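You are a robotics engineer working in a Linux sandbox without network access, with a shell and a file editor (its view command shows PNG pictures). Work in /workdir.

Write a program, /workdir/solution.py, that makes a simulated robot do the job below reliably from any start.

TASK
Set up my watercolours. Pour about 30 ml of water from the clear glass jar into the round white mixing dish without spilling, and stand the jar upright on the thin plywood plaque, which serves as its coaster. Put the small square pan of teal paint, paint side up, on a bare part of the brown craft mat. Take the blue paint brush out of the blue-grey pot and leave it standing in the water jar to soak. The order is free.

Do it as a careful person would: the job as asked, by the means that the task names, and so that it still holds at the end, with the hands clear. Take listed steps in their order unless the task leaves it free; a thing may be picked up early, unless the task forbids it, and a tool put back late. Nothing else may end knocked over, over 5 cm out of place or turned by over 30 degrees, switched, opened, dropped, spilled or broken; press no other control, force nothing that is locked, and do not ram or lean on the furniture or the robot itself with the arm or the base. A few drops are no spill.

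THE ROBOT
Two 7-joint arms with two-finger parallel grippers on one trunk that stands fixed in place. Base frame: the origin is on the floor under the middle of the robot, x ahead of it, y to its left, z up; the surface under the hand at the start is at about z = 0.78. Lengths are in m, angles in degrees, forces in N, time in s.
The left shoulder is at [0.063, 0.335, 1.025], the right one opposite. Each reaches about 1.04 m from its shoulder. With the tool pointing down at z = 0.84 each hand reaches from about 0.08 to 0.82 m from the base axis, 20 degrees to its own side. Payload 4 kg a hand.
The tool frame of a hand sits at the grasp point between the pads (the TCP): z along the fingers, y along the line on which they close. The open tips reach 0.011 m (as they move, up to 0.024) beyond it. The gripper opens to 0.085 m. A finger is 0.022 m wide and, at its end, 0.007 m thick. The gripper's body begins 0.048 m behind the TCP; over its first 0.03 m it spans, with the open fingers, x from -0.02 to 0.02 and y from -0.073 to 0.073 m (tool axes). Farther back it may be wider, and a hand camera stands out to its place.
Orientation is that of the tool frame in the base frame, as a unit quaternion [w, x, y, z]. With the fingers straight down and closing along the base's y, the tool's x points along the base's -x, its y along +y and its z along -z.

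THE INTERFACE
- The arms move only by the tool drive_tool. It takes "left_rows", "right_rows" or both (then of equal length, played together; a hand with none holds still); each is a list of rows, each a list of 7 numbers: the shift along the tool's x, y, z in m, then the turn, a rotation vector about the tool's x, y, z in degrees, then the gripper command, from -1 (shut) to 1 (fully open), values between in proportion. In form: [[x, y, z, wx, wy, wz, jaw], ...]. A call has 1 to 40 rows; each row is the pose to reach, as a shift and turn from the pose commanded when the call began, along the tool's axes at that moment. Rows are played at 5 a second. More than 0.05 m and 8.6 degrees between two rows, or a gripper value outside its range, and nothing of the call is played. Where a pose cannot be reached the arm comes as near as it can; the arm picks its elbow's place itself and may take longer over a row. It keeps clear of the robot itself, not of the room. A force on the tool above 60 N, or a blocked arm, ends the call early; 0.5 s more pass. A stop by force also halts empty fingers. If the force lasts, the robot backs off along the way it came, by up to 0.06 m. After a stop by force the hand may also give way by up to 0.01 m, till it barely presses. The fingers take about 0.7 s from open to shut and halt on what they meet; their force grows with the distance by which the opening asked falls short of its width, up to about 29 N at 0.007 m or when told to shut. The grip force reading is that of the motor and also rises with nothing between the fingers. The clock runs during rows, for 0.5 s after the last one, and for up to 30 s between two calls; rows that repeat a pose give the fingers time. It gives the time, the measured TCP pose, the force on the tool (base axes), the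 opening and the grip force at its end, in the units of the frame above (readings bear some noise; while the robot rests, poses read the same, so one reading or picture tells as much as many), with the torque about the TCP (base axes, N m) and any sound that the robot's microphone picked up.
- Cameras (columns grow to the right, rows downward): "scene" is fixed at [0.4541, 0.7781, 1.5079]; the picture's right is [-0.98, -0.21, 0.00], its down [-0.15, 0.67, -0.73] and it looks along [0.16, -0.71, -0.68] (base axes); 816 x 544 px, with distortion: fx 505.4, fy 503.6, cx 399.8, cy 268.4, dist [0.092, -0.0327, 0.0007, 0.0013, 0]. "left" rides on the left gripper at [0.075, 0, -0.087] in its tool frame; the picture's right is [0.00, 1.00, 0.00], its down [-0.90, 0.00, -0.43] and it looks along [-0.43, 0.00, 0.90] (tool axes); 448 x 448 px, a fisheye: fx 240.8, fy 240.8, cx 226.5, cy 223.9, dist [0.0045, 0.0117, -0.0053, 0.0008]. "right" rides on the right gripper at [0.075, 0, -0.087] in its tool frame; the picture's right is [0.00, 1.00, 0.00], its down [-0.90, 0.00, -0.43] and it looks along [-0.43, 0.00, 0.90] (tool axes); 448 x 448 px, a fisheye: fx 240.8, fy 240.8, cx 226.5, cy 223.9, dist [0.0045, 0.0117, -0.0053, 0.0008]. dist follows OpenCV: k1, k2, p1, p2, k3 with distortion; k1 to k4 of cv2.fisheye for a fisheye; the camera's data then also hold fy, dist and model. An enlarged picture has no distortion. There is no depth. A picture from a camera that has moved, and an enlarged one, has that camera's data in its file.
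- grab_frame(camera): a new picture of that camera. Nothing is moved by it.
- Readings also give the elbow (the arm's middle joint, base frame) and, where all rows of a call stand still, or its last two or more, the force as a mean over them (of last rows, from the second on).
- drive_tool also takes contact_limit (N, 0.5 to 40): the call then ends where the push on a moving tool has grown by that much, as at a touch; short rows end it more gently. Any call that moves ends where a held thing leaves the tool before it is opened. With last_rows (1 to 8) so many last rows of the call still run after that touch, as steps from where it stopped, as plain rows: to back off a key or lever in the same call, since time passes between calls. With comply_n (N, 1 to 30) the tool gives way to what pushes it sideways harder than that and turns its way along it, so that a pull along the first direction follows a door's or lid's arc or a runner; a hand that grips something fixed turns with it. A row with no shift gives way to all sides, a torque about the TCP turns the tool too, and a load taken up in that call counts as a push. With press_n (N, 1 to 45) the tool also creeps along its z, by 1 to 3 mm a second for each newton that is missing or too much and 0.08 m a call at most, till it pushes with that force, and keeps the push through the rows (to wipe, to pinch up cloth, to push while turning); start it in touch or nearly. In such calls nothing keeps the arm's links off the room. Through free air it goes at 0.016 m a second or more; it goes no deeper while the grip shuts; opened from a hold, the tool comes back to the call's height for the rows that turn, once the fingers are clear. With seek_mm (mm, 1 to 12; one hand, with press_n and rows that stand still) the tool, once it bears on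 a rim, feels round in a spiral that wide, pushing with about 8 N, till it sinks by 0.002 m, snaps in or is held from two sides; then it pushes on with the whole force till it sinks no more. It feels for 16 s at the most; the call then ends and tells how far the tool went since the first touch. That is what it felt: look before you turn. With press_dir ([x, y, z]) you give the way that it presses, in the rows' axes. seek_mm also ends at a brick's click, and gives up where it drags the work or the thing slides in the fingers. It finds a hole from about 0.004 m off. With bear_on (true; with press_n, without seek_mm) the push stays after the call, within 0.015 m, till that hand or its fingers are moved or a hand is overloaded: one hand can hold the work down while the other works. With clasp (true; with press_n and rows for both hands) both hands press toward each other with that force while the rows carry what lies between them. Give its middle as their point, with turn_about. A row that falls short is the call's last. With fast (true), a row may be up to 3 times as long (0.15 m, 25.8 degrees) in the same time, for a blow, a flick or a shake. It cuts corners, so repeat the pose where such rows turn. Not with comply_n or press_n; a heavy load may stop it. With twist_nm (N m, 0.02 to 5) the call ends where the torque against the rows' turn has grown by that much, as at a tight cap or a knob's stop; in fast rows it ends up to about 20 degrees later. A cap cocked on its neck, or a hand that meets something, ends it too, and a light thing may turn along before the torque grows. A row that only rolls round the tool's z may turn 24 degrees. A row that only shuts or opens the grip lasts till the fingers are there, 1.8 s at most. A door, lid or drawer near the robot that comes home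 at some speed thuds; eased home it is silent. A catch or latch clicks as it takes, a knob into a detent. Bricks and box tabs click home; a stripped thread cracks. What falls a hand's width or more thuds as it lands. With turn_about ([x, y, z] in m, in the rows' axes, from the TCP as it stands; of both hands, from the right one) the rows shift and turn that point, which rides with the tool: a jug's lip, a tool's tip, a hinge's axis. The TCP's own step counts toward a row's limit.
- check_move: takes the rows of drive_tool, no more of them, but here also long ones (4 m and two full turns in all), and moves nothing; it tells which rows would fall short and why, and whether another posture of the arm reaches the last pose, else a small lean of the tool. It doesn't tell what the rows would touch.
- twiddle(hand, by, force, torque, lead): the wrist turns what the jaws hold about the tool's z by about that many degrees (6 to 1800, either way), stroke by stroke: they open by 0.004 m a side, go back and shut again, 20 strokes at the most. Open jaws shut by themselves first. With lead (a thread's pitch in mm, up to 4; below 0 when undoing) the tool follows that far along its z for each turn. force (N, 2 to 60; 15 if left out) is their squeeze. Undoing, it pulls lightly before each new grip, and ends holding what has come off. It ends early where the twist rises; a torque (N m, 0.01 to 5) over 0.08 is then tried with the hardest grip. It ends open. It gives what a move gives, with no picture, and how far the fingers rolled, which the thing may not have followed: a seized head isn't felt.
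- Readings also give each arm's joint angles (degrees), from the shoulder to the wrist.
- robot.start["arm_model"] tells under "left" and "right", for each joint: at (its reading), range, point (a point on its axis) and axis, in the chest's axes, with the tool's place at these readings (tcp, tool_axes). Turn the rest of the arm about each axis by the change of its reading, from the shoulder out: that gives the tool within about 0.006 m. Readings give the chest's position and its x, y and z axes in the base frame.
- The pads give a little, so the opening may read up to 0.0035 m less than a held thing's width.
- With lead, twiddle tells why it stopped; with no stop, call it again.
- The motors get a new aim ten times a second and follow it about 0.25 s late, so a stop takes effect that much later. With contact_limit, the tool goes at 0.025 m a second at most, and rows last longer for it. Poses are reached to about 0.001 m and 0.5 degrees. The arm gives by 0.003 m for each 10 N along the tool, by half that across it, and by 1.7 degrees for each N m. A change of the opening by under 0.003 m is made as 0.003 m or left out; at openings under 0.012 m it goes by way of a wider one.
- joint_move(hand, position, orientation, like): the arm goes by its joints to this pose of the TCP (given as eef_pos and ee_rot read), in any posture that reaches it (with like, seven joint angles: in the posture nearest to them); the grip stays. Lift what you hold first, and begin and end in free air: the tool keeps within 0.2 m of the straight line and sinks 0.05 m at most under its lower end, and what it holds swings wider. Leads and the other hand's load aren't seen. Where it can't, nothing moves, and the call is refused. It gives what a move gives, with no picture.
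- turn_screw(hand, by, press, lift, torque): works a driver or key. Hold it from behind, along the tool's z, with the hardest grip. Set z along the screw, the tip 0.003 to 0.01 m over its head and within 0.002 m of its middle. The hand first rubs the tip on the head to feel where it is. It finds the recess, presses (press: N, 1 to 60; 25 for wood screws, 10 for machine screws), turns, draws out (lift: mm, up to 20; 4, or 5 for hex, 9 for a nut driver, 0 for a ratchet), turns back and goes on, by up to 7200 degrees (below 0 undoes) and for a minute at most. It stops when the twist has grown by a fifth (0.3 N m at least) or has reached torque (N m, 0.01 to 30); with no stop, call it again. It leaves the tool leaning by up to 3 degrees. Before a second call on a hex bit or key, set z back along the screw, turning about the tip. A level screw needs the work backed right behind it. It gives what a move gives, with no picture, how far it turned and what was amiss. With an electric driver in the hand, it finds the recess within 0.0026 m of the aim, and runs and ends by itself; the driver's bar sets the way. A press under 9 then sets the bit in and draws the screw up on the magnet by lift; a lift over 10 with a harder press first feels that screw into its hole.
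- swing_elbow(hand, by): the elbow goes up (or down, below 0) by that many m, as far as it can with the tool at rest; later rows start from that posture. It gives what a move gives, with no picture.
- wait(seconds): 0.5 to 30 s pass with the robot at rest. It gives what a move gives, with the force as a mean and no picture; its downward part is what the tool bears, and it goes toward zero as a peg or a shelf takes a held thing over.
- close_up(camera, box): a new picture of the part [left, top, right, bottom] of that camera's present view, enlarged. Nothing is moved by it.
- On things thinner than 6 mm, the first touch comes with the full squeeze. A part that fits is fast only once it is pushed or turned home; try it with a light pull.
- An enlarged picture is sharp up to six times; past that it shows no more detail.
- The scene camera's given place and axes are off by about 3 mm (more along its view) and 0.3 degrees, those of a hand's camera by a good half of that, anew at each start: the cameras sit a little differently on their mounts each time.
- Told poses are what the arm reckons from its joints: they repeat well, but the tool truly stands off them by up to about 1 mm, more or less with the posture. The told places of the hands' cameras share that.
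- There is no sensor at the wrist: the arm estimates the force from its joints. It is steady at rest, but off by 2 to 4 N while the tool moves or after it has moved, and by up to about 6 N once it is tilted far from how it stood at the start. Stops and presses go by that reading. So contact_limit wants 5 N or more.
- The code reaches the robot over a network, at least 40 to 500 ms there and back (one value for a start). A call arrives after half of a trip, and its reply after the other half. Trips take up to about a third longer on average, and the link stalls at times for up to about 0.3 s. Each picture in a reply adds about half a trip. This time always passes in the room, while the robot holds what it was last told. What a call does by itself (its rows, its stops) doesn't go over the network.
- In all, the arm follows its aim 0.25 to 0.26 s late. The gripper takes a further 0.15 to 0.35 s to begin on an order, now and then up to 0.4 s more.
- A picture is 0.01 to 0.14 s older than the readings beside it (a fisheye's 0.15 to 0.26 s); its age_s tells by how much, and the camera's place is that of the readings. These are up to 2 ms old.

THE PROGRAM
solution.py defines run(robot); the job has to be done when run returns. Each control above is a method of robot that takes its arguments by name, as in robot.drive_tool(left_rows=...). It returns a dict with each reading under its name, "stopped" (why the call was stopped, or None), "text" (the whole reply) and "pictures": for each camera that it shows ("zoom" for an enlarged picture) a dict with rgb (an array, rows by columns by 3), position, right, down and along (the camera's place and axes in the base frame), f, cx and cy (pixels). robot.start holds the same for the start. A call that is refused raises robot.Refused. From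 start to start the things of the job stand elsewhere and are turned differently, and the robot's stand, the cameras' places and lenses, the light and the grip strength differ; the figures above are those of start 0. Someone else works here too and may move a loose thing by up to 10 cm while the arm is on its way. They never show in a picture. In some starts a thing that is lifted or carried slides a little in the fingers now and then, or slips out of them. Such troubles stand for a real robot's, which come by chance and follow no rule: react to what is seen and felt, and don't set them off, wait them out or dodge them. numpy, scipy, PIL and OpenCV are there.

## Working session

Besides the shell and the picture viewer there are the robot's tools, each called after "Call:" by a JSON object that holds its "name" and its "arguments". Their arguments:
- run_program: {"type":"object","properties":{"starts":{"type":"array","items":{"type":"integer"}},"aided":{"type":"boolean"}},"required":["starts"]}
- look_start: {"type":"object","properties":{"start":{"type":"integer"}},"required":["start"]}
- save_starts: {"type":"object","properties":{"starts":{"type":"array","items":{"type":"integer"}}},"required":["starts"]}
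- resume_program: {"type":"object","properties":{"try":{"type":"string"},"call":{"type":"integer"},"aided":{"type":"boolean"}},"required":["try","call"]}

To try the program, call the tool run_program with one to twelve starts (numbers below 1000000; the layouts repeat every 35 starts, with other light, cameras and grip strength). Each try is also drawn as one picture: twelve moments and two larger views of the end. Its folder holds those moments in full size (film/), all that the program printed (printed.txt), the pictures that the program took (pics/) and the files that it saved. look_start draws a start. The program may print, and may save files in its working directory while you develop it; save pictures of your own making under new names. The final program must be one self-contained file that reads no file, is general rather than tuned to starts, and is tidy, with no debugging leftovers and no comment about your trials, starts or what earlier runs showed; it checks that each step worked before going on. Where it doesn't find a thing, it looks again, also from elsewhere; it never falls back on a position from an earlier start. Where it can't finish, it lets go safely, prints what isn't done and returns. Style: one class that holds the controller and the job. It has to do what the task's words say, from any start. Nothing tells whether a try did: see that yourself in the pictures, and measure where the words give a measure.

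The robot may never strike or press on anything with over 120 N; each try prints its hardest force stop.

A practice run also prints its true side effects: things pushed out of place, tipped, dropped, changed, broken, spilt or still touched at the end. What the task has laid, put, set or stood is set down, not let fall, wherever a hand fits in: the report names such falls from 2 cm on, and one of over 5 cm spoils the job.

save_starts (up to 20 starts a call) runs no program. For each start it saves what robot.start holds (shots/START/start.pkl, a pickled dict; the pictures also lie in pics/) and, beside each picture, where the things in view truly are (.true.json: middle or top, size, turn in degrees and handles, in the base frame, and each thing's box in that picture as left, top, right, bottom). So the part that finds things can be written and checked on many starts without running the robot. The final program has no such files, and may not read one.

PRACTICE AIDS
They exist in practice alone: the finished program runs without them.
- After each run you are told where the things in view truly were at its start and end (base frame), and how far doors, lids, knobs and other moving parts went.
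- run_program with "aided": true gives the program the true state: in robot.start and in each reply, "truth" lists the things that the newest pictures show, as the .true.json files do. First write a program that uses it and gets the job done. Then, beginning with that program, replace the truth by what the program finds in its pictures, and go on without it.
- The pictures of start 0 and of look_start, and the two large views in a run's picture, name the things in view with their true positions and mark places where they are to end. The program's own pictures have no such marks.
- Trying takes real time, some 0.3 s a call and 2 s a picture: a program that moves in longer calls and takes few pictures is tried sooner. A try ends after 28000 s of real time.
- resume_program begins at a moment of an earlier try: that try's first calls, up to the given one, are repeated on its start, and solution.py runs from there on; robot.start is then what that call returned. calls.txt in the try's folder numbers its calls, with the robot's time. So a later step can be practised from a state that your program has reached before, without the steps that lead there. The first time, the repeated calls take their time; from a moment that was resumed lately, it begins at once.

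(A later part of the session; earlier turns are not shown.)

Call:
{"name": "run_program", "arguments": {"starts": [1015,1016,1017,1018,1019,1020,1021,1022,1023,1024,1025,1026]}}

```text
start 1015: the program ran to its end; ended at 344 s after 169 calls; force stops 0; side effects: none; picture: runs/028_start1015/film.png
truly, at the start (base frame, m): water jar middle [0.625, -0.042, 0.827], turned -100.0 degrees; mixing dish middle [0.575, 0.078, 0.793], turned -8.0 degrees; front plaque face top [0.556, -0.366, 0.784], turned 142.0 degrees; paint pan middle [0.581, 0.253, 0.787], turned 125.0 degrees; craft mat top [0.85, 0.28, 0.78], turned -90.0 degrees; paint brush middle [0.743, -0.184, 0.88], turned -90.0 degrees; water jar top [0.625, -0.042, 0.786], turned -100.0 degrees; plywood plaque middle [0.556, -0.366, 0.782], turned 139.0 degrees; brush pot middle [0.743, -0.158, 0.832], turned -90.0 degrees; ink bottle cap middle [0.718, 0.021, 0.829], turned -140.0 degrees; ink bottle middle [0.718, 0.021, 0.806], turned -140.0 degrees
truly, at the end (base frame, m): water jar middle [0.555, -0.359, 0.831], turned -121.0 degrees; mixing dish middle [0.575, 0.078, 0.793], turned -8.0 degrees; front plaque face top [0.556, -0.366, 0.784], turned 142.0 degrees; paint pan middle [0.723, 0.444, 0.788], turned 90.0 degrees; craft mat top [0.85, 0.28, 0.78], turned -90.0 degrees; paint brush middle [0.537, -0.373, 0.878], turned -163.0 degrees; water jar top [0.555, -0.359, 0.79], turned -121.0 degrees; plywood plaque middle [0.556, -0.366, 0.782], turned 139.0 degrees
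truly, parts that move: embossing folder turns from 0 (shut) to 97 (open) degrees: -0 at the start, -0 to -0 on the way, -0 at the end; press carriage slides from 0 (shut) to 265 (open) mm: -0 at the start, -0 to -0 on the way, -0 at the end; press platen slides from 0 (shut) to 41 (open) mm: 0 at the start, 0 to 0 on the way, 0 at the end; screw handle turns from 0 (shut) to 360 (open) degrees: 0 at the start, 0 to 0 on the way, 0 at the end
Trouble: the jar has slid too far in the fingers to pour from.
Done; 28 ml went into the dish.

start 1016: the program ran to its end; ended at 250 s after 136 calls; force stops 0; side effects: none; picture: runs/028_start1016/film.png
truly, at the start (base frame, m): water jar middle [0.536, -0.113, 0.827], turned 2.0 degrees; mixing dish middle [0.4, -0.011, 0.793], turned -96.0 degrees; front plaque face top [0.533, -0.016, 0.784], turned 5.0 degrees; paint pan middle [0.43, 0.424, 0.787], turned -162.0 degrees; craft mat top [0.8, 0.28, 0.78], turned -90.0 degrees; paint brush middle [0.693, -0.184, 0.88], turned -90.0 degrees; water jar top [0.536, -0.113, 0.786], turned 2.0 degrees; plywood plaque middle [0.533, -0.016, 0.782], turned 2.0 degrees; brush pot middle [0.693, -0.158, 0.832], turned -90.0 degrees; ink bottle cap middle [0.668, 0.021, 0.829], turned -140.0 degrees; ink bottle middle [0.668, 0.021, 0.806], turned -140.0 degrees; white journal card middle [0.781, 0.309, 0.781], its own corners [[0.682, 0.383, 0.781], [0.676, 0.244, 0.781], [0.879, 0.235, 0.781], [0.885, 0.374, 0.781]], 100% lying open
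truly, at the end (base frame, m): water jar middle [0.534, -0.013, 0.831], turned 1.0 degrees; mixing dish middle [0.4, -0.011, 0.793], turned -96.0 degrees; front plaque face top [0.533, -0.016, 0.784], turned 5.0 degrees; paint pan middle [0.681, 0.444, 0.788], turned 180.0 degrees; craft mat top [0.8, 0.28, 0.78], turned -90.0 degrees; paint brush middle [0.529, -0.036, 0.878], turned -101.0 degrees; water jar top [0.534, -0.013, 0.79], turned 1.0 degrees; brush pot middle [0.693, -0.158, 0.832], turned -90.0 degrees; plywood plaque middle [0.533, -0.016, 0.782], turned 2.0 degrees; ink bottle cap middle [0.668, 0.021, 0.829], turned -140.0 degrees
truly, parts that move: screw handle turns from 0 (shut) to 360 (open) degrees: 0 at the start, 0 to 0 on the way, 0 at the end; embossing folder turns from 0 (shut) to 97 (open) degrees: -0 at the start, -0 to -0 on the way, -0 at the end; press carriage slides from 0 (shut) to 265 (open) mm: -0 at the start, -0 to -0 on the way, -0 at the end; press platen slides from 0 (shut) to 41 (open) mm: 0 at the start, 0 to 0 on the way, 0 at the end
Done; 29 ml went into the dish.

start 1017: the program ran to its end; ended at 420 s after 212 calls; force stops 0; side effects: none; picture: runs/028_start1017/film.png
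truly, at the start (base frame, m): water jar middle [0.492, -0.173, 0.827], turned -143.0 degrees; mixing dish middle [0.514, 0.067, 0.793], turned 1.0 degrees; front plaque face top [0.405, -0.302, 0.784], turned -42.0 degrees; paint pan middle [0.416, 0.209, 0.787], turned -61.0 degrees; craft mat top [0.75, 0.28, 0.78], turned -90.0 degrees; paint brush middle [0.643, -0.183, 0.88], turned -90.0 degrees; water jar top [0.492, -0.173, 0.786], turned -143.0 degrees; plywood plaque middle [0.405, -0.302, 0.782], turned -45.0 degrees; ink bottle cap middle [0.618, 0.022, 0.829], turned -140.0 degrees; ink bottle middle [0.618, 0.022, 0.806], turned -140.0 degrees; brush pot middle [0.643, -0.158, 0.832], turned -90.0 degrees; marker middle [0.713, 0.029, 0.787], turned -73.0 degrees; screw handle middle [0.755, -0.456, 1.001], turned to 0.0 degrees (shut 0.0, open 360.0)
truly, at the end (base frame, m): water jar middle [0.406, -0.301, 0.831], turned 170.0 degrees; mixing dish middle [0.514, 0.067, 0.793], turned 0.0 degrees; front plaque face top [0.405, -0.302, 0.784], turned -42.0 degrees; paint pan middle [0.667, 0.444, 0.788], turned -90.0 degrees; craft mat top [0.75, 0.28, 0.78], turned -90.0 degrees; paint brush middle [0.397, -0.322, 0.878], turned -129.0 degrees; water jar top [0.406, -0.301, 0.79], turned 170.0 degrees; plywood plaque middle [0.405, -0.302, 0.782], turned -45.0 degrees; brush pot middle [0.643, -0.158, 0.832], turned -90.0 degrees; ink bottle cap middle [0.618, 0.022, 0.829], turned -140.0 degrees; ink bottle middle [0.618, 0.022, 0.806], turned -140.0 degrees
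truly, parts that move: screw handle turns from 0 (shut) to 360 (open) degrees: 0 at the start, 0 to 0 on the way, 0 at the end; embossing folder turns from 0 (shut) to 97 (open) degrees: -0 at the start, -0 to -0 on the way, -0 at the end; press carriage slides from 0 (shut) to 265 (open) mm: -0 at the start, -0 to -0 on the way, -0 at the end; press platen slides from 0 (shut) to 41 (open) mm: 0 at the start, 0 to 0 on the way, 0 at the end
Trouble: the jar has slid too far in the fingers to pour from.
Trouble: the left hand was stopped: stopped in row 9 (left hand): the held thing left the tool; the commanded pose is now the measured one.
Done; 29 ml went into the dish.

start 1018: the program ran to its end; ended at 277 s after 128 calls; force stops 0; side effects: none; picture: runs/028_start1018/film.png
truly, at the start (base frame, m): water jar middle [0.474, -0.08, 0.827], turned -56.0 degrees; mixing dish middle [0.4, 0.113, 0.793], turned 36.0 degrees; front plaque face top [0.5, -0.33, 0.784], turned 133.0 degrees; paint pan middle [0.351, 0.295, 0.787], turned -91.0 degrees; craft mat top [0.75, 0.28, 0.78], turned -90.0 degrees; paint brush middle [0.643, -0.184, 0.88], turned -90.0 degrees; water jar top [0.474, -0.08, 0.786], turned -56.0 degrees; ink bottle cap middle [0.618, 0.021, 0.829], turned -140.0 degrees; ink bottle middle [0.618, 0.021, 0.806], turned -140.0 degrees; brush pot middle [0.643, -0.158, 0.832], turned -90.0 degrees; plywood plaque middle [0.5, -0.33, 0.782], turned 130.0 degrees; marker middle [0.713, 0.029, 0.787], turned -73.0 degrees; screw handle middle [0.755, -0.456, 1.001], turned to 0.0 degrees (shut 0.0, open 360.0); dictionary page middle [0.757, 0.202, 0.781], its own corners [[0.647, 0.265, 0.781], [0.668, 0.111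, 0.783], [0.867, 0.14, 0.783], [0.847, 0.292, 0.781]], 100% lying open
truly, at the end (base frame, m): water jar middle [0.506, -0.329, 0.831], turned -54.0 degrees; mixing dish middle [0.4, 0.113, 0.793], turned 36.0 degrees; front plaque face top [0.5, -0.33, 0.784], turned 133.0 degrees; paint pan middle [0.664, 0.445, 0.788], turned -90.0 degrees; craft mat top [0.75, 0.28, 0.78], turned -90.0 degrees; paint brush middle [0.504, -0.351, 0.878], turned -123.0 degrees; water jar top [0.506, -0.329, 0.79], turned -54.0 degrees; brush pot middle [0.643, -0.158, 0.832], turned -90.0 degrees; plywood plaque middle [0.5, -0.33, 0.782], turned 130.0 degrees; ink bottle cap middle [0.618, 0.021, 0.829], turned -140.0 degrees; ink bottle middle [0.618, 0.021, 0.806], turned -140.0 degrees
truly, parts that move: screw handle turns from 0 (shut) to 360 (open) degrees: 0 at the start, 0 to 0 on the way, 0 at the end; embossing folder turns from 0 (shut) to 97 (open) degrees: -0 at the start, -0 to -0 on the way, -0 at the end; press carriage slides from 0 (shut) to 265 (open) mm: -0 at the start, -0 to -0 on the way, -0 at the end; press platen slides from 0 (shut) to 41 (open) mm: 0 at the start, 0 to 0 on the way, 0 at the end
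Done; 29 ml went into the dish.

start 1019: the program ran to its end; ended at 252 s after 126 calls; force stops 0; side effects: none; picture: runs/028_start1019/film.png
truly, at the start (base frame, m): water jar middle [0.378, 0.01, 0.827], turned 21.0 degrees; mixing dish middle [0.551, -0.035, 0.793], turned -68.0 degrees; front plaque face top [0.526, -0.207, 0.784], turned -87.0 degrees; paint pan middle [0.507, 0.193, 0.787], turned -72.0 degrees; craft mat top [0.8, 0.28, 0.78], turned -90.0 degrees; paint brush middle [0.693, -0.183, 0.88], turned -90.0 degrees; water jar top [0.378, 0.01, 0.786], turned 21.0 degrees; plywood plaque middle [0.526, -0.207, 0.782], turned -90.0 degrees; ink bottle cap middle [0.668, 0.022, 0.829], turned -140.0 degrees; ink bottle middle [0.668, 0.022, 0.806], turned -140.0 degrees; brush pot middle [0.693, -0.158, 0.832], turned -90.0 degrees; marker middle [0.763, 0.029, 0.787], turned -73.0 degrees
truly, at the end (base frame, m): water jar middle [0.526, -0.205, 0.831], turned 50.0 degrees; mixing dish middle [0.551, -0.035, 0.793], turned -68.0 degrees; front plaque face top [0.526, -0.207, 0.784], turned -87.0 degrees; paint pan middle [0.681, 0.443, 0.788], turned -90.0 degrees; craft mat top [0.8, 0.28, 0.78], turned -90.0 degrees; paint brush middle [0.512, -0.223, 0.878], turned -129.0 degrees; water jar top [0.526, -0.205, 0.79], turned 50.0 degrees; plywood plaque middle [0.526, -0.207, 0.782], turned -90.0 degrees; brush pot middle [0.693, -0.158, 0.832], turned -90.0 degrees; ink bottle cap middle [0.668, 0.022, 0.829], turned -140.0 degrees
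truly, parts that move: screw handle turns from 0 (shut) to 360 (open) degrees: 0 at the start, 0 to 0 on the way, 0 at the end; embossing folder turns from 0 (shut) to 97 (open) degrees: -0 at the start, -0 to -0 on the way, -0 at the end; press carriage slides from 0 (shut) to 265 (open) mm: -0 at the start, -0 to -0 on the way, -0 at the end; press platen slides from 0 (shut) to 41 (open) mm: 0 at the start, 0 to 0 on the way, 0 at the end
Done; 30 ml went into the dish.

start 1020: the program ran to its end; ended at 367 s after 169 calls; force stops 0; side effects: none; picture: runs/028_start1020/film.png
truly, at the start (base frame, m): water jar middle [0.619, 0.056, 0.827], turned -168.0 degrees; mixing dish middle [0.429, 0.007, 0.793], turned 124.0 degrees; front plaque face top [0.582, -0.289, 0.784], turned -66.0 degrees; paint pan middle [0.467, 0.236, 0.787], turned -55.0 degrees; craft mat top [0.85, 0.28, 0.78], turned -90.0 degrees; paint brush middle [0.743, -0.184, 0.88], turned -90.0 degrees; water jar top [0.619, 0.056, 0.786], turned -168.0 degrees; ink bottle cap middle [0.718, 0.021, 0.829], turned -140.0 degrees; plywood plaque middle [0.582, -0.289, 0.782], turned -69.0 degrees; ink bottle middle [0.718, 0.021, 0.806], turned -140.0 degrees; brush pot middle [0.743, -0.158, 0.832], turned -90.0 degrees
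truly, at the end (base frame, m): water jar middle [0.579, -0.287, 0.831], turned -178.0 degrees; mixing dish middle [0.429, 0.007, 0.793], turned 124.0 degrees; front plaque face top [0.582, -0.289, 0.784], turned -66.0 degrees; paint pan middle [0.726, 0.443, 0.788], turned -90.0 degrees; craft mat top [0.85, 0.28, 0.78], turned -90.0 degrees; paint brush middle [0.575, -0.31, 0.878], turned -138.0 degrees; water jar top [0.579, -0.287, 0.79], turned -178.0 degrees; plywood plaque middle [0.582, -0.289, 0.782], turned -69.0 degrees
truly, parts that move: embossing folder turns from 0 (shut) to 97 (open) degrees: -0 at the start, -0 to -0 on the way, -0 at the end; press carriage slides from 0 (shut) to 265 (open) mm: -0 at the start, -0 to -0 on the way, -0 at the end; press crank turns from 0 (shut) to 360 (open) degrees: -0 at the start, -0 to -0 on the way, -0 at the end; press platen slides from 0 (shut) to 41 (open) mm: 0 at the start, 0 to 0 on the way, 0 at the end; screw handle turns from 0 (shut) to 360 (open) degrees: 0 at the start, 0 to 0 on the way, 0 at the end
Trouble: the jar has slid too far in the fingers to pour from.
Done; 29 ml went into the dish.

start 1021: the program ran to its end; ended at 281 s after 125 calls; force stops 0; side effects: none; picture: runs/028_start1021/film.png
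truly, at the start (base frame, m): water jar middle [0.582, 0.161, 0.827], turned -47.0 degrees; mixing dish middle [0.469, 0.169, 0.793], turned -3.0 degrees; front plaque face top [0.613, -0.445, 0.784], turned 166.0 degrees; paint pan middle [0.583, 0.282, 0.787], turned 2.0 degrees; craft mat top [0.85, 0.28, 0.78], turned -90.0 degrees; paint brush middle [0.743, -0.184, 0.88], turned -90.0 degrees; water jar top [0.582, 0.161, 0.786], turned -47.0 degrees; brush pot middle [0.743, -0.158, 0.832], turned -90.0 degrees; ink bottle cap middle [0.718, 0.021, 0.829], turned -140.0 degrees; ink bottle middle [0.718, 0.021, 0.806], turned -140.0 degrees
truly, at the end (base frame, m): water jar middle [0.615, -0.442, 0.831], turned -73.0 degrees; mixing dish middle [0.469, 0.169, 0.793], turned -3.0 degrees; front plaque face top [0.612, -0.445, 0.784], turned 166.0 degrees; paint pan middle [0.728, 0.444, 0.788], turned 0.0 degrees; craft mat top [0.85, 0.28, 0.78], turned -90.0 degrees; paint brush middle [0.619, -0.465, 0.878], turned -135.0 degrees; water jar top [0.615, -0.442, 0.79], turned -73.0 degrees
truly, parts that move: embossing folder turns from 0 (shut) to 97 (open) degrees: -0 at the start, -0 to -0 on the way, -0 at the end; press carriage slides from 0 (shut) to 265 (open) mm: -0 at the start, -0 to -0 on the way, -0 at the end; press platen slides from 0 (shut) to 41 (open) mm: 0 at the start, 0 to 0 on the way, 0 at the end; screw handle turns from 0 (shut) to 360 (open) degrees: 0 at the start, 0 to 0 on the way, 0 at the end
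Done; 32 ml went into the dish.

start 1022: the program ran to its end; ended at 275 s after 127 calls; force stops 0; side effects: none; picture: runs/028_start1022/film.png
truly, at the start (base frame, m): water jar middle [0.332, 0.049, 0.827], turned -122.0 degrees; mixing dish middle [0.503, 0.078, 0.793], turned -35.0 degrees; front plaque face top [0.474, -0.328, 0.784], turned 171.0 degrees; paint pan middle [0.522, 0.344, 0.787], turned 106.0 degrees; craft mat top [0.75, 0.28, 0.78], turned -90.0 degrees; paint brush middle [0.643, -0.184, 0.88], turned -90.0 degrees; water jar top [0.332, 0.049, 0.786], turned -122.0 degrees; brush pot middle [0.643, -0.158, 0.832], turned -90.0 degrees; plywood plaque middle [0.474, -0.328, 0.782], turned 168.0 degrees; screw handle middle [0.755, -0.456, 1.001], turned to 0.0 degrees (shut 0.0, open 360.0); ink bottle cap middle [0.618, 0.021, 0.829], turned -140.0 degrees; ink bottle middle [0.618, 0.021, 0.806], turned -140.0 degrees; press platen middle [0.755, -0.44, 0.859], slid to 0.0 (shut 0.0, open 0.041); marker middle [0.713, 0.029, 0.787], turned -73.0 degrees
truly, at the end (base frame, m): water jar middle [0.477, -0.331, 0.831], turned -92.0 degrees; mixing dish middle [0.503, 0.078, 0.793], turned -35.0 degrees; front plaque face top [0.474, -0.328, 0.784], turned 171.0 degrees; paint pan middle [0.686, 0.444, 0.788], turned 90.0 degrees; craft mat top [0.75, 0.28, 0.78], turned -90.0 degrees; paint brush middle [0.47, -0.353, 0.878], turned -135.0 degrees; water jar top [0.477, -0.331, 0.79], turned -92.0 degrees; plywood plaque middle [0.474, -0.328, 0.782], turned 168.0 degrees; brush pot middle [0.643, -0.158, 0.832], turned -90.0 degrees; ink bottle cap middle [0.618, 0.021, 0.829], turned -140.0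 degrees; ink bottle middle [0.618, 0.021, 0.806], turned -140.0 degrees; screw handle middle [0.755, -0.456, 1.001], turned to 0.0 degrees (shut 0.0, open 360.0)
truly, parts that move: screw handle turns from 0 (shut) to 360 (open) degrees: 0 at the start, 0 to 0 on the way, 0 at the end; press platen slides from 0 (shut) to 41 (open) mm: 0 at the start, 0 to 0 on the way, 0 at the end; embossing folder turns from 0 (shut) to 97 (open) degrees: -0 at the start, -0 to -0 on the way, -0 at the end; press carriage slides from 0 (shut) to 265 (open) mm: -0 at the start, -0 to -0 on the way, -0 at the end
Done; 30 ml went into the dish.

start 1023: the program ran to its end; ended at 284 s after 128 calls; force stops 0; side effects: none; picture: runs/028_start1023/film.png
truly, at the start (base frame, m): water jar middle [0.478, 0.194, 0.827], turned -153.0 degrees; mixing dish middle [0.388, -0.07, 0.793], turned 90.0 degrees; front plaque face top [0.528, -0.317, 0.784], turned -53.0 degrees; paint pan middle [0.579, 0.402, 0.787], turned 101.0 degrees; craft mat top [0.8, 0.28, 0.78], turned -90.0 degrees; paint brush middle [0.693, -0.184, 0.88], turned -90.0 degrees; water jar top [0.478, 0.194, 0.786], turned -153.0 degrees; ink bottle cap middle [0.668, 0.021, 0.829], turned -140.0 degrees; brush pot middle [0.693, -0.158, 0.832], turned -90.0 degrees; ink bottle middle [0.668, 0.021, 0.806], turned -140.0 degrees; plywood plaque middle [0.528, -0.317, 0.782], turned -56.0 degrees; marker middle [0.763, 0.029, 0.787], turned -73.0 degrees
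truly, at the end (base frame, m): water jar middle [0.527, -0.317, 0.831], turned -157.0 degrees; mixing dish middle [0.388, -0.07, 0.793], turned 90.0 degrees; front plaque face top [0.529, -0.317, 0.784], turned -53.0 degrees; paint pan middle [0.681, 0.444, 0.788], turned 90.0 degrees; craft mat top [0.8, 0.28, 0.78], turned -90.0 degrees; paint brush middle [0.522, -0.339, 0.878], turned -127.0 degrees; water jar top [0.527, -0.317, 0.79], turned -157.0 degrees; plywood plaque middle [0.529, -0.317, 0.782], turned -56.0 degrees; brush pot middle [0.693, -0.158, 0.832], turned -90.0 degrees; ink bottle cap middle [0.668, 0.021, 0.829], turned -140.0 degrees
truly, parts that move: screw handle turns from 0 (shut) to 360 (open) degrees: 0 at the start, 0 to 0 on the way, 0 at the end; embossing folder turns from 0 (shut) to 97 (open) degrees: -0 at the start, -0 to -0 on the way, -0 at the end; press carriage slides from 0 (shut) to 265 (open) mm: -0 at the start, -0 to -0 on the way, -0 at the end; press platen slides from 0 (shut) to 41 (open) mm: 0 at the start, 0 to 0 on the way, 0 at the end
Done; 28 ml went into the dish.

start 1024: the program ran to its end; ended at 360 s after 178 calls; force stops 0; side effects: none; picture: runs/028_start1024/film.png
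truly, at the start (base frame, m): water jar middle [0.55, -0.106, 0.827], turned 15.0 degrees; mixing dish middle [0.457, 0.294, 0.793], turned 76.0 degrees; front plaque face top [0.452, -0.415, 0.784], turned 55.0 degrees; paint pan middle [0.511, 0.47, 0.787], turned 99.0 degrees; craft mat top [0.85, 0.28, 0.78], turned -90.0 degrees; paint brush middle [0.743, -0.184, 0.88], turned -90.0 degrees; water jar top [0.55, -0.106, 0.786], turned 15.0 degrees; plywood plaque middle [0.452, -0.415, 0.782], turned 52.0 degrees; brush pot middle [0.743, -0.158, 0.832], turned -90.0 degrees; ink bottle cap middle [0.718, 0.021, 0.829], turned -140.0 degrees; ink bottle middle [0.718, 0.021, 0.806], turned -140.0 degrees; screw handle middle [0.855, -0.456, 1.001], turned to 0.0 degrees (shut 0.0, open 360.0)
truly, at the end (base frame, m): water jar middle [0.452, -0.412, 0.831], turned -18.0 degrees; mixing dish middle [0.456, 0.292, 0.793], turned 78.0 degrees; front plaque face top [0.452, -0.415, 0.784], turned 55.0 degrees; paint pan middle [0.728, 0.444, 0.788], turned 90.0 degrees; craft mat top [0.85, 0.28, 0.78], turned -90.0 degrees; paint brush middle [0.441, -0.432, 0.878], turned -180.0 degrees; water jar top [0.452, -0.412, 0.79], turned -18.0 degrees; plywood plaque middle [0.452, -0.415, 0.782], turned 52.0 degrees
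truly, parts that move: screw handle turns from 0 (shut) to 360 (open) degrees: 0 at the start, 0 to 0 on the way, 0 at the end; embossing folder turns from 0 (shut) to 97 (open) degrees: -0 at the start, -0 to -0 on the way, -0 at the end; press carriage slides from 0 (shut) to 265 (open) mm: -0 at the start, -0 to -0 on the way, -0 at the end; press crank turns from 0 (shut) to 360 (open) degrees: -0 at the start, -0 to -0 on the way, -0 at the end; press platen slides from 0 (shut) to 41 (open) mm: 0 at the start, 0 to 0 on the way, 0 at the end
Trouble: the jar doesn't show clearly.
Done; 35 ml went into the dish.

start 1025: the program ran to its end; ended at 227 s after 126 calls; force stops 0; side effects: none; picture: runs/028_start1025/film.png
truly, at the start (base frame, m): water jar middle [0.436, -0.169, 0.827], turned 6.0 degrees; mixing dish middle [0.441, 0.265, 0.793], turned -79.0 degrees; front plaque face top [0.564, -0.178, 0.784], turned -65.0 degrees; paint pan middle [0.447, 0.41, 0.787], turned 158.0 degrees; craft mat top [0.8, 0.23, 0.78], turned -90.0 degrees; paint brush middle [0.693, -0.233, 0.88], turned -90.0 degrees; water jar top [0.436, -0.169, 0.786], turned 6.0 degrees; plywood plaque middle [0.564, -0.178, 0.782], turned -68.0 degrees; ink bottle cap middle [0.668, -0.028, 0.829], turned -140.0 degrees; brush pot middle [0.693, -0.208, 0.832], turned -90.0 degrees; ink bottle middle [0.668, -0.028, 0.806], turned -140.0 degrees; marker middle [0.763, -0.021, 0.787], turned -73.0 degrees
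truly, at the end (base frame, m): water jar middle [0.564, -0.176, 0.831], turned 22.0 degrees; mixing dish middle [0.441, 0.265, 0.793], turned -79.0 degrees; front plaque face top [0.564, -0.178, 0.784], turned -65.0 degrees; paint pan middle [0.688, 0.396, 0.788], turned -180.0 degrees; craft mat top [0.8, 0.23, 0.78], turned -90.0 degrees; paint brush middle [0.552, -0.195, 0.878], turned -109.0 degrees; water jar top [0.564, -0.176, 0.79], turned 22.0 degrees; plywood plaque middle [0.564, -0.178, 0.782], turned -68.0 degrees; brush pot middle [0.693, -0.208, 0.832], turned -90.0 degrees; ink bottle cap middle [0.668, -0.028, 0.829], turned -140.0 degrees
truly, parts that move: screw handle turns from 0 (shut) to 360 (open) degrees: 0 at the start, 0 to 0 on the way, 0 at the end; embossing folder turns from 0 (shut) to 97 (open) degrees: -0 at the start, -0 to -0 on the way, -0 at the end; press carriage slides from 0 (shut) to 265 (open) mm: -0 at the start, -0 to -0 on the way, -0 at the end; press platen slides from 0 (shut) to 41 (open) mm: 0 at the start, 0 to 0 on the way, 0 at the end
Done; 29 ml went into the dish.

start 1026: the program ran to its end; ended at 232 s after 127 calls; force stops 0; side effects: none; picture: runs/028_start1026/film.png
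truly, at the start (base frame, m): water jar middle [0.462, -0.322, 0.827], turned 45.0 degrees; mixing dish middle [0.532, 0.068, 0.793], turned 77.0 degrees; front plaque face top [0.448, -0.149, 0.784], turned 129.0 degrees; paint pan middle [0.438, 0.182, 0.787], turned -163.0 degrees; craft mat top [0.85, 0.23, 0.78], turned -90.0 degrees; paint brush middle [0.743, -0.234, 0.88], turned -90.0 degrees; water jar top [0.462, -0.322, 0.786], turned 45.0 degrees; plywood plaque middle [0.448, -0.149, 0.782], turned 126.0 degrees; brush pot middle [0.743, -0.208, 0.832], turned -90.0 degrees
truly, at the end (base frame, m): water jar middle [0.452, -0.146, 0.831], turned 37.0 degrees; mixing dish middle [0.532, 0.068, 0.793], turned 77.0 degrees; front plaque face top [0.448, -0.149, 0.784], turned 129.0 degrees; paint pan middle [0.724, 0.396, 0.788], turned -180.0 degrees; craft mat top [0.85, 0.23, 0.78], turned -90.0 degrees; paint brush middle [0.441, -0.167, 0.878], turned -125.0 degrees; water jar top [0.452, -0.146, 0.79], turned 37.0 degrees; plywood plaque middle [0.448, -0.149, 0.782], turned 126.0 degrees
truly, parts that move: embossing folder turns from 0 (shut) to 97 (open) degrees: -0 at the start, -0 to -0 on the way, -0 at the end; press carriage slides from 0 (shut) to 265 (open) mm: -0 at the start, -0 to -0 on the way, -0 at the end; press crank turns from 0 (shut) to 360 (open) degrees: -0 at the start, -0 to -0 on the way, -0 at the end; press platen slides from 0 (shut) to 41 (open) mm: 0 at the start, 0 to 0 on the way, 0 at the end; screw handle turns from 0 (shut) to 360 (open) degrees: 0 at the start, 0 to 0 on the way, 0 at the end
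Done; 28 ml went into the dish.
```

View /workdir/runs/028_start1024/film.png

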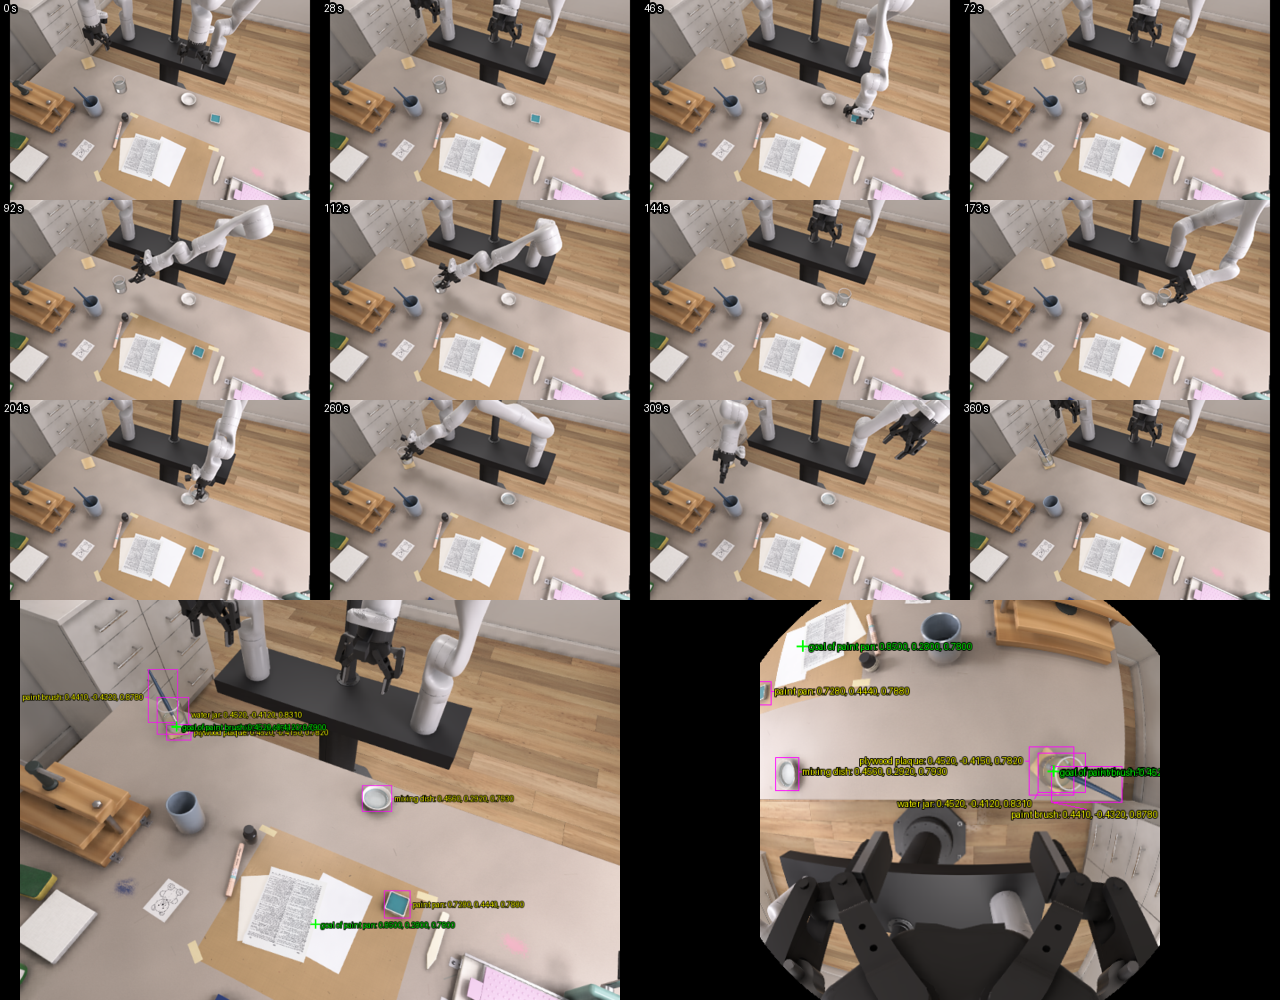

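```bash
cd /workdir && ls runs/028_start1024 runs/028_start1024/film; ls runs/028_start1024/pics | grep png | tr '\n' ' '; sed -n 50,100p runs/028_start1024/calls.txt | tr '\n' ';'; cat runs/028_start1024/printed.txt; cat mont.py
```

```text
runs/028_start1024:
calls.txt
film
film.png
pics
printed.txt
solution.py

runs/028_start1024/film:
00_0s.png
01_28s.png
02_46s.png
03_72s.png
04_92s.png
05_112s.png
06_144s.png
07_173s.png
08_204s.png
09_260s.png
10_309s.png
11_360s.png
000_left.png 000_right.png 000_scene.png 006_left.png 007_right.png 008_zoom.png 010_zoom.png 011_zoom.png 012_zoom.png 018_left.png 020_left.png 025_left.png 026_right.png 040_left.png 041_right.png 043_zoom.png 044_zoom.png 045_zoom.png 046_zoom.png 052_left.png 053_zoom.png 055_zoom.png 058_zoom.png 060_zoom.png 065_zoom.png 068_left.png 069_right.png 075_zoom.png 076_left.png 086_left.png 087_right.png 088_zoom.png 089_zoom.png 090_zoom.png 092_zoom.png 097_left.png 098_zoom.png 100_zoom.png 102_zoom.png 105_zoom.png 109_zoom.png 112_left.png 113_right.png 119_zoom.png 120_left.png 122_zoom.png 123_left.png 128_zoom.png 129_left.png 130_right.png 135_zoom.png 136_left.png 138_zoom.png 139_left.png 144_zoom.png 145_left.png 146_right.png 151_zoom.png 153_zoom.png 155_zoom.png 158_left.png 159_right.png 161_zoom.png 171_left.png 172_right.png 173_zoom.png 174_zoom.png 175_zoom.png 176_zoom.png 181_left.png 182_right.png 183_zoom.png 184_zoom.png 189_zoom.png 190_zoom.png 195_zoom.png 196_zoom.png 197_left.png 198_right.png 207_left.png 208_right.png 209_zoom.png 210_zoom.png 211_zoom.png 212_zoom.png 50 110.0 s close_up;51 112.3 s drive_tool;52 112.5 s grab_frame;53 112.9 s grab_frame;54 113.8 s check_move;55 115.3 s drive_tool;56 123.0 s drive_tool;57 126.8 s wait;58 127.0 s close_up;59 127.4 s grab_frame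;60 129.1 s drive_tool;61 130.7 s drive_tool;62 132.4 s drive_tool;63 134.5 s drive_tool;64 136.7 s drive_tool;65 143.7 s joint_move;66 148.2 s joint_move;67 148.4 s grab_frame;68 148.8 s grab_frame;69 150.3 s close_up;70 150.7 s close_up;71 151.2 s close_up;72 151.6 s close_up;73 156.8 s joint_move;74 157.1 s check_move;75 163.2 s drive_tool;76 163.5 s grab_frame;77 163.9 s close_up;78 167.7 s drive_tool;79 167.9 s close_up;80 170.2 s drive_tool;81 170.4 s close_up;82 172.7 s drive_tool;83 172.9 s close_up;84 175.4 s drive_tool;85 177.4 s drive_tool;86 181.1 s wait;87 181.3 s close_up;88 183.6 s drive_tool;89 183.8 s grab_frame;90 184.2 s grab_frame;91 185.1 s check_move;92 186.6 s drive_tool;93 190.2 s drive_tool;94 193.9 s wait;95 194.2 s close_up;96 194.7 s grab_frame;97 200.0 s drive_tool;98 200.2 s close_up;99 200.6 s grab_frame;100 204.5 s drive_tool;Trouble: the jar doesn't show clearly.
Done; 35 ml went into the dish.
import sys,cv2,numpy as np
def mont(files,out,cols=3,size=500,label=True):
    ims=[]
    for f in files:
        i=cv2.imread(f) if isinstance(f,str) else f
        s=size/max(i.shape[:2]); i=cv2.resize(i,None,fx=s,fy=s,interpolation=cv2.INTER_AREA if s<1 else cv2.INTER_CUBIC)
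        if label and isinstance(f,str): cv2.putText(i,f.split('/')[-1][:-4],(3,14),0,.45,(0,0,255),1)
        ims.append(i)
    H=max(i.shape[0] for i in ims);W=max(i.shape[1] for i in ims)
    rows=(len(ims)+cols-1)//cols; M=np.zeros((rows*H,cols*W,3),np.uint8)
    for k,i in enumerate(ims): M[k//cols*H:k//cols*H+i.shape[0],k%cols*W:k%cols*W+i.shape[1]]=i
    cv2.imwrite(out,M,[cv2.IMWRITE_JPEG_QUALITY,92])
if __name__=='__main__': mont(sys.argv[3:],'/tmp/m.jpg',int(sys.argv[1]),int(sys.argv[2]))
```

```bash
cd /workdir/runs/028_start1024/pics && python3 /workdir/mont.py 4 400 065_zoom.png 075_zoom.png 076_left.png 086_left.png 119_zoom.png 128_zoom.png 135_zoom.png 144_zoom.png; cat 075_zoom.json
```

```text
{"position": [0.4167, 0.4176, 0.9839], "right": [-0.9407, -0.3394, 0.0023], "down": [-0.295, 0.8138, -0.5007], "along": [0.168, -0.4716, -0.8656], "f": 307.0, "cx": 217.3, "cy": 104.1, "age_s": 0.248}
```

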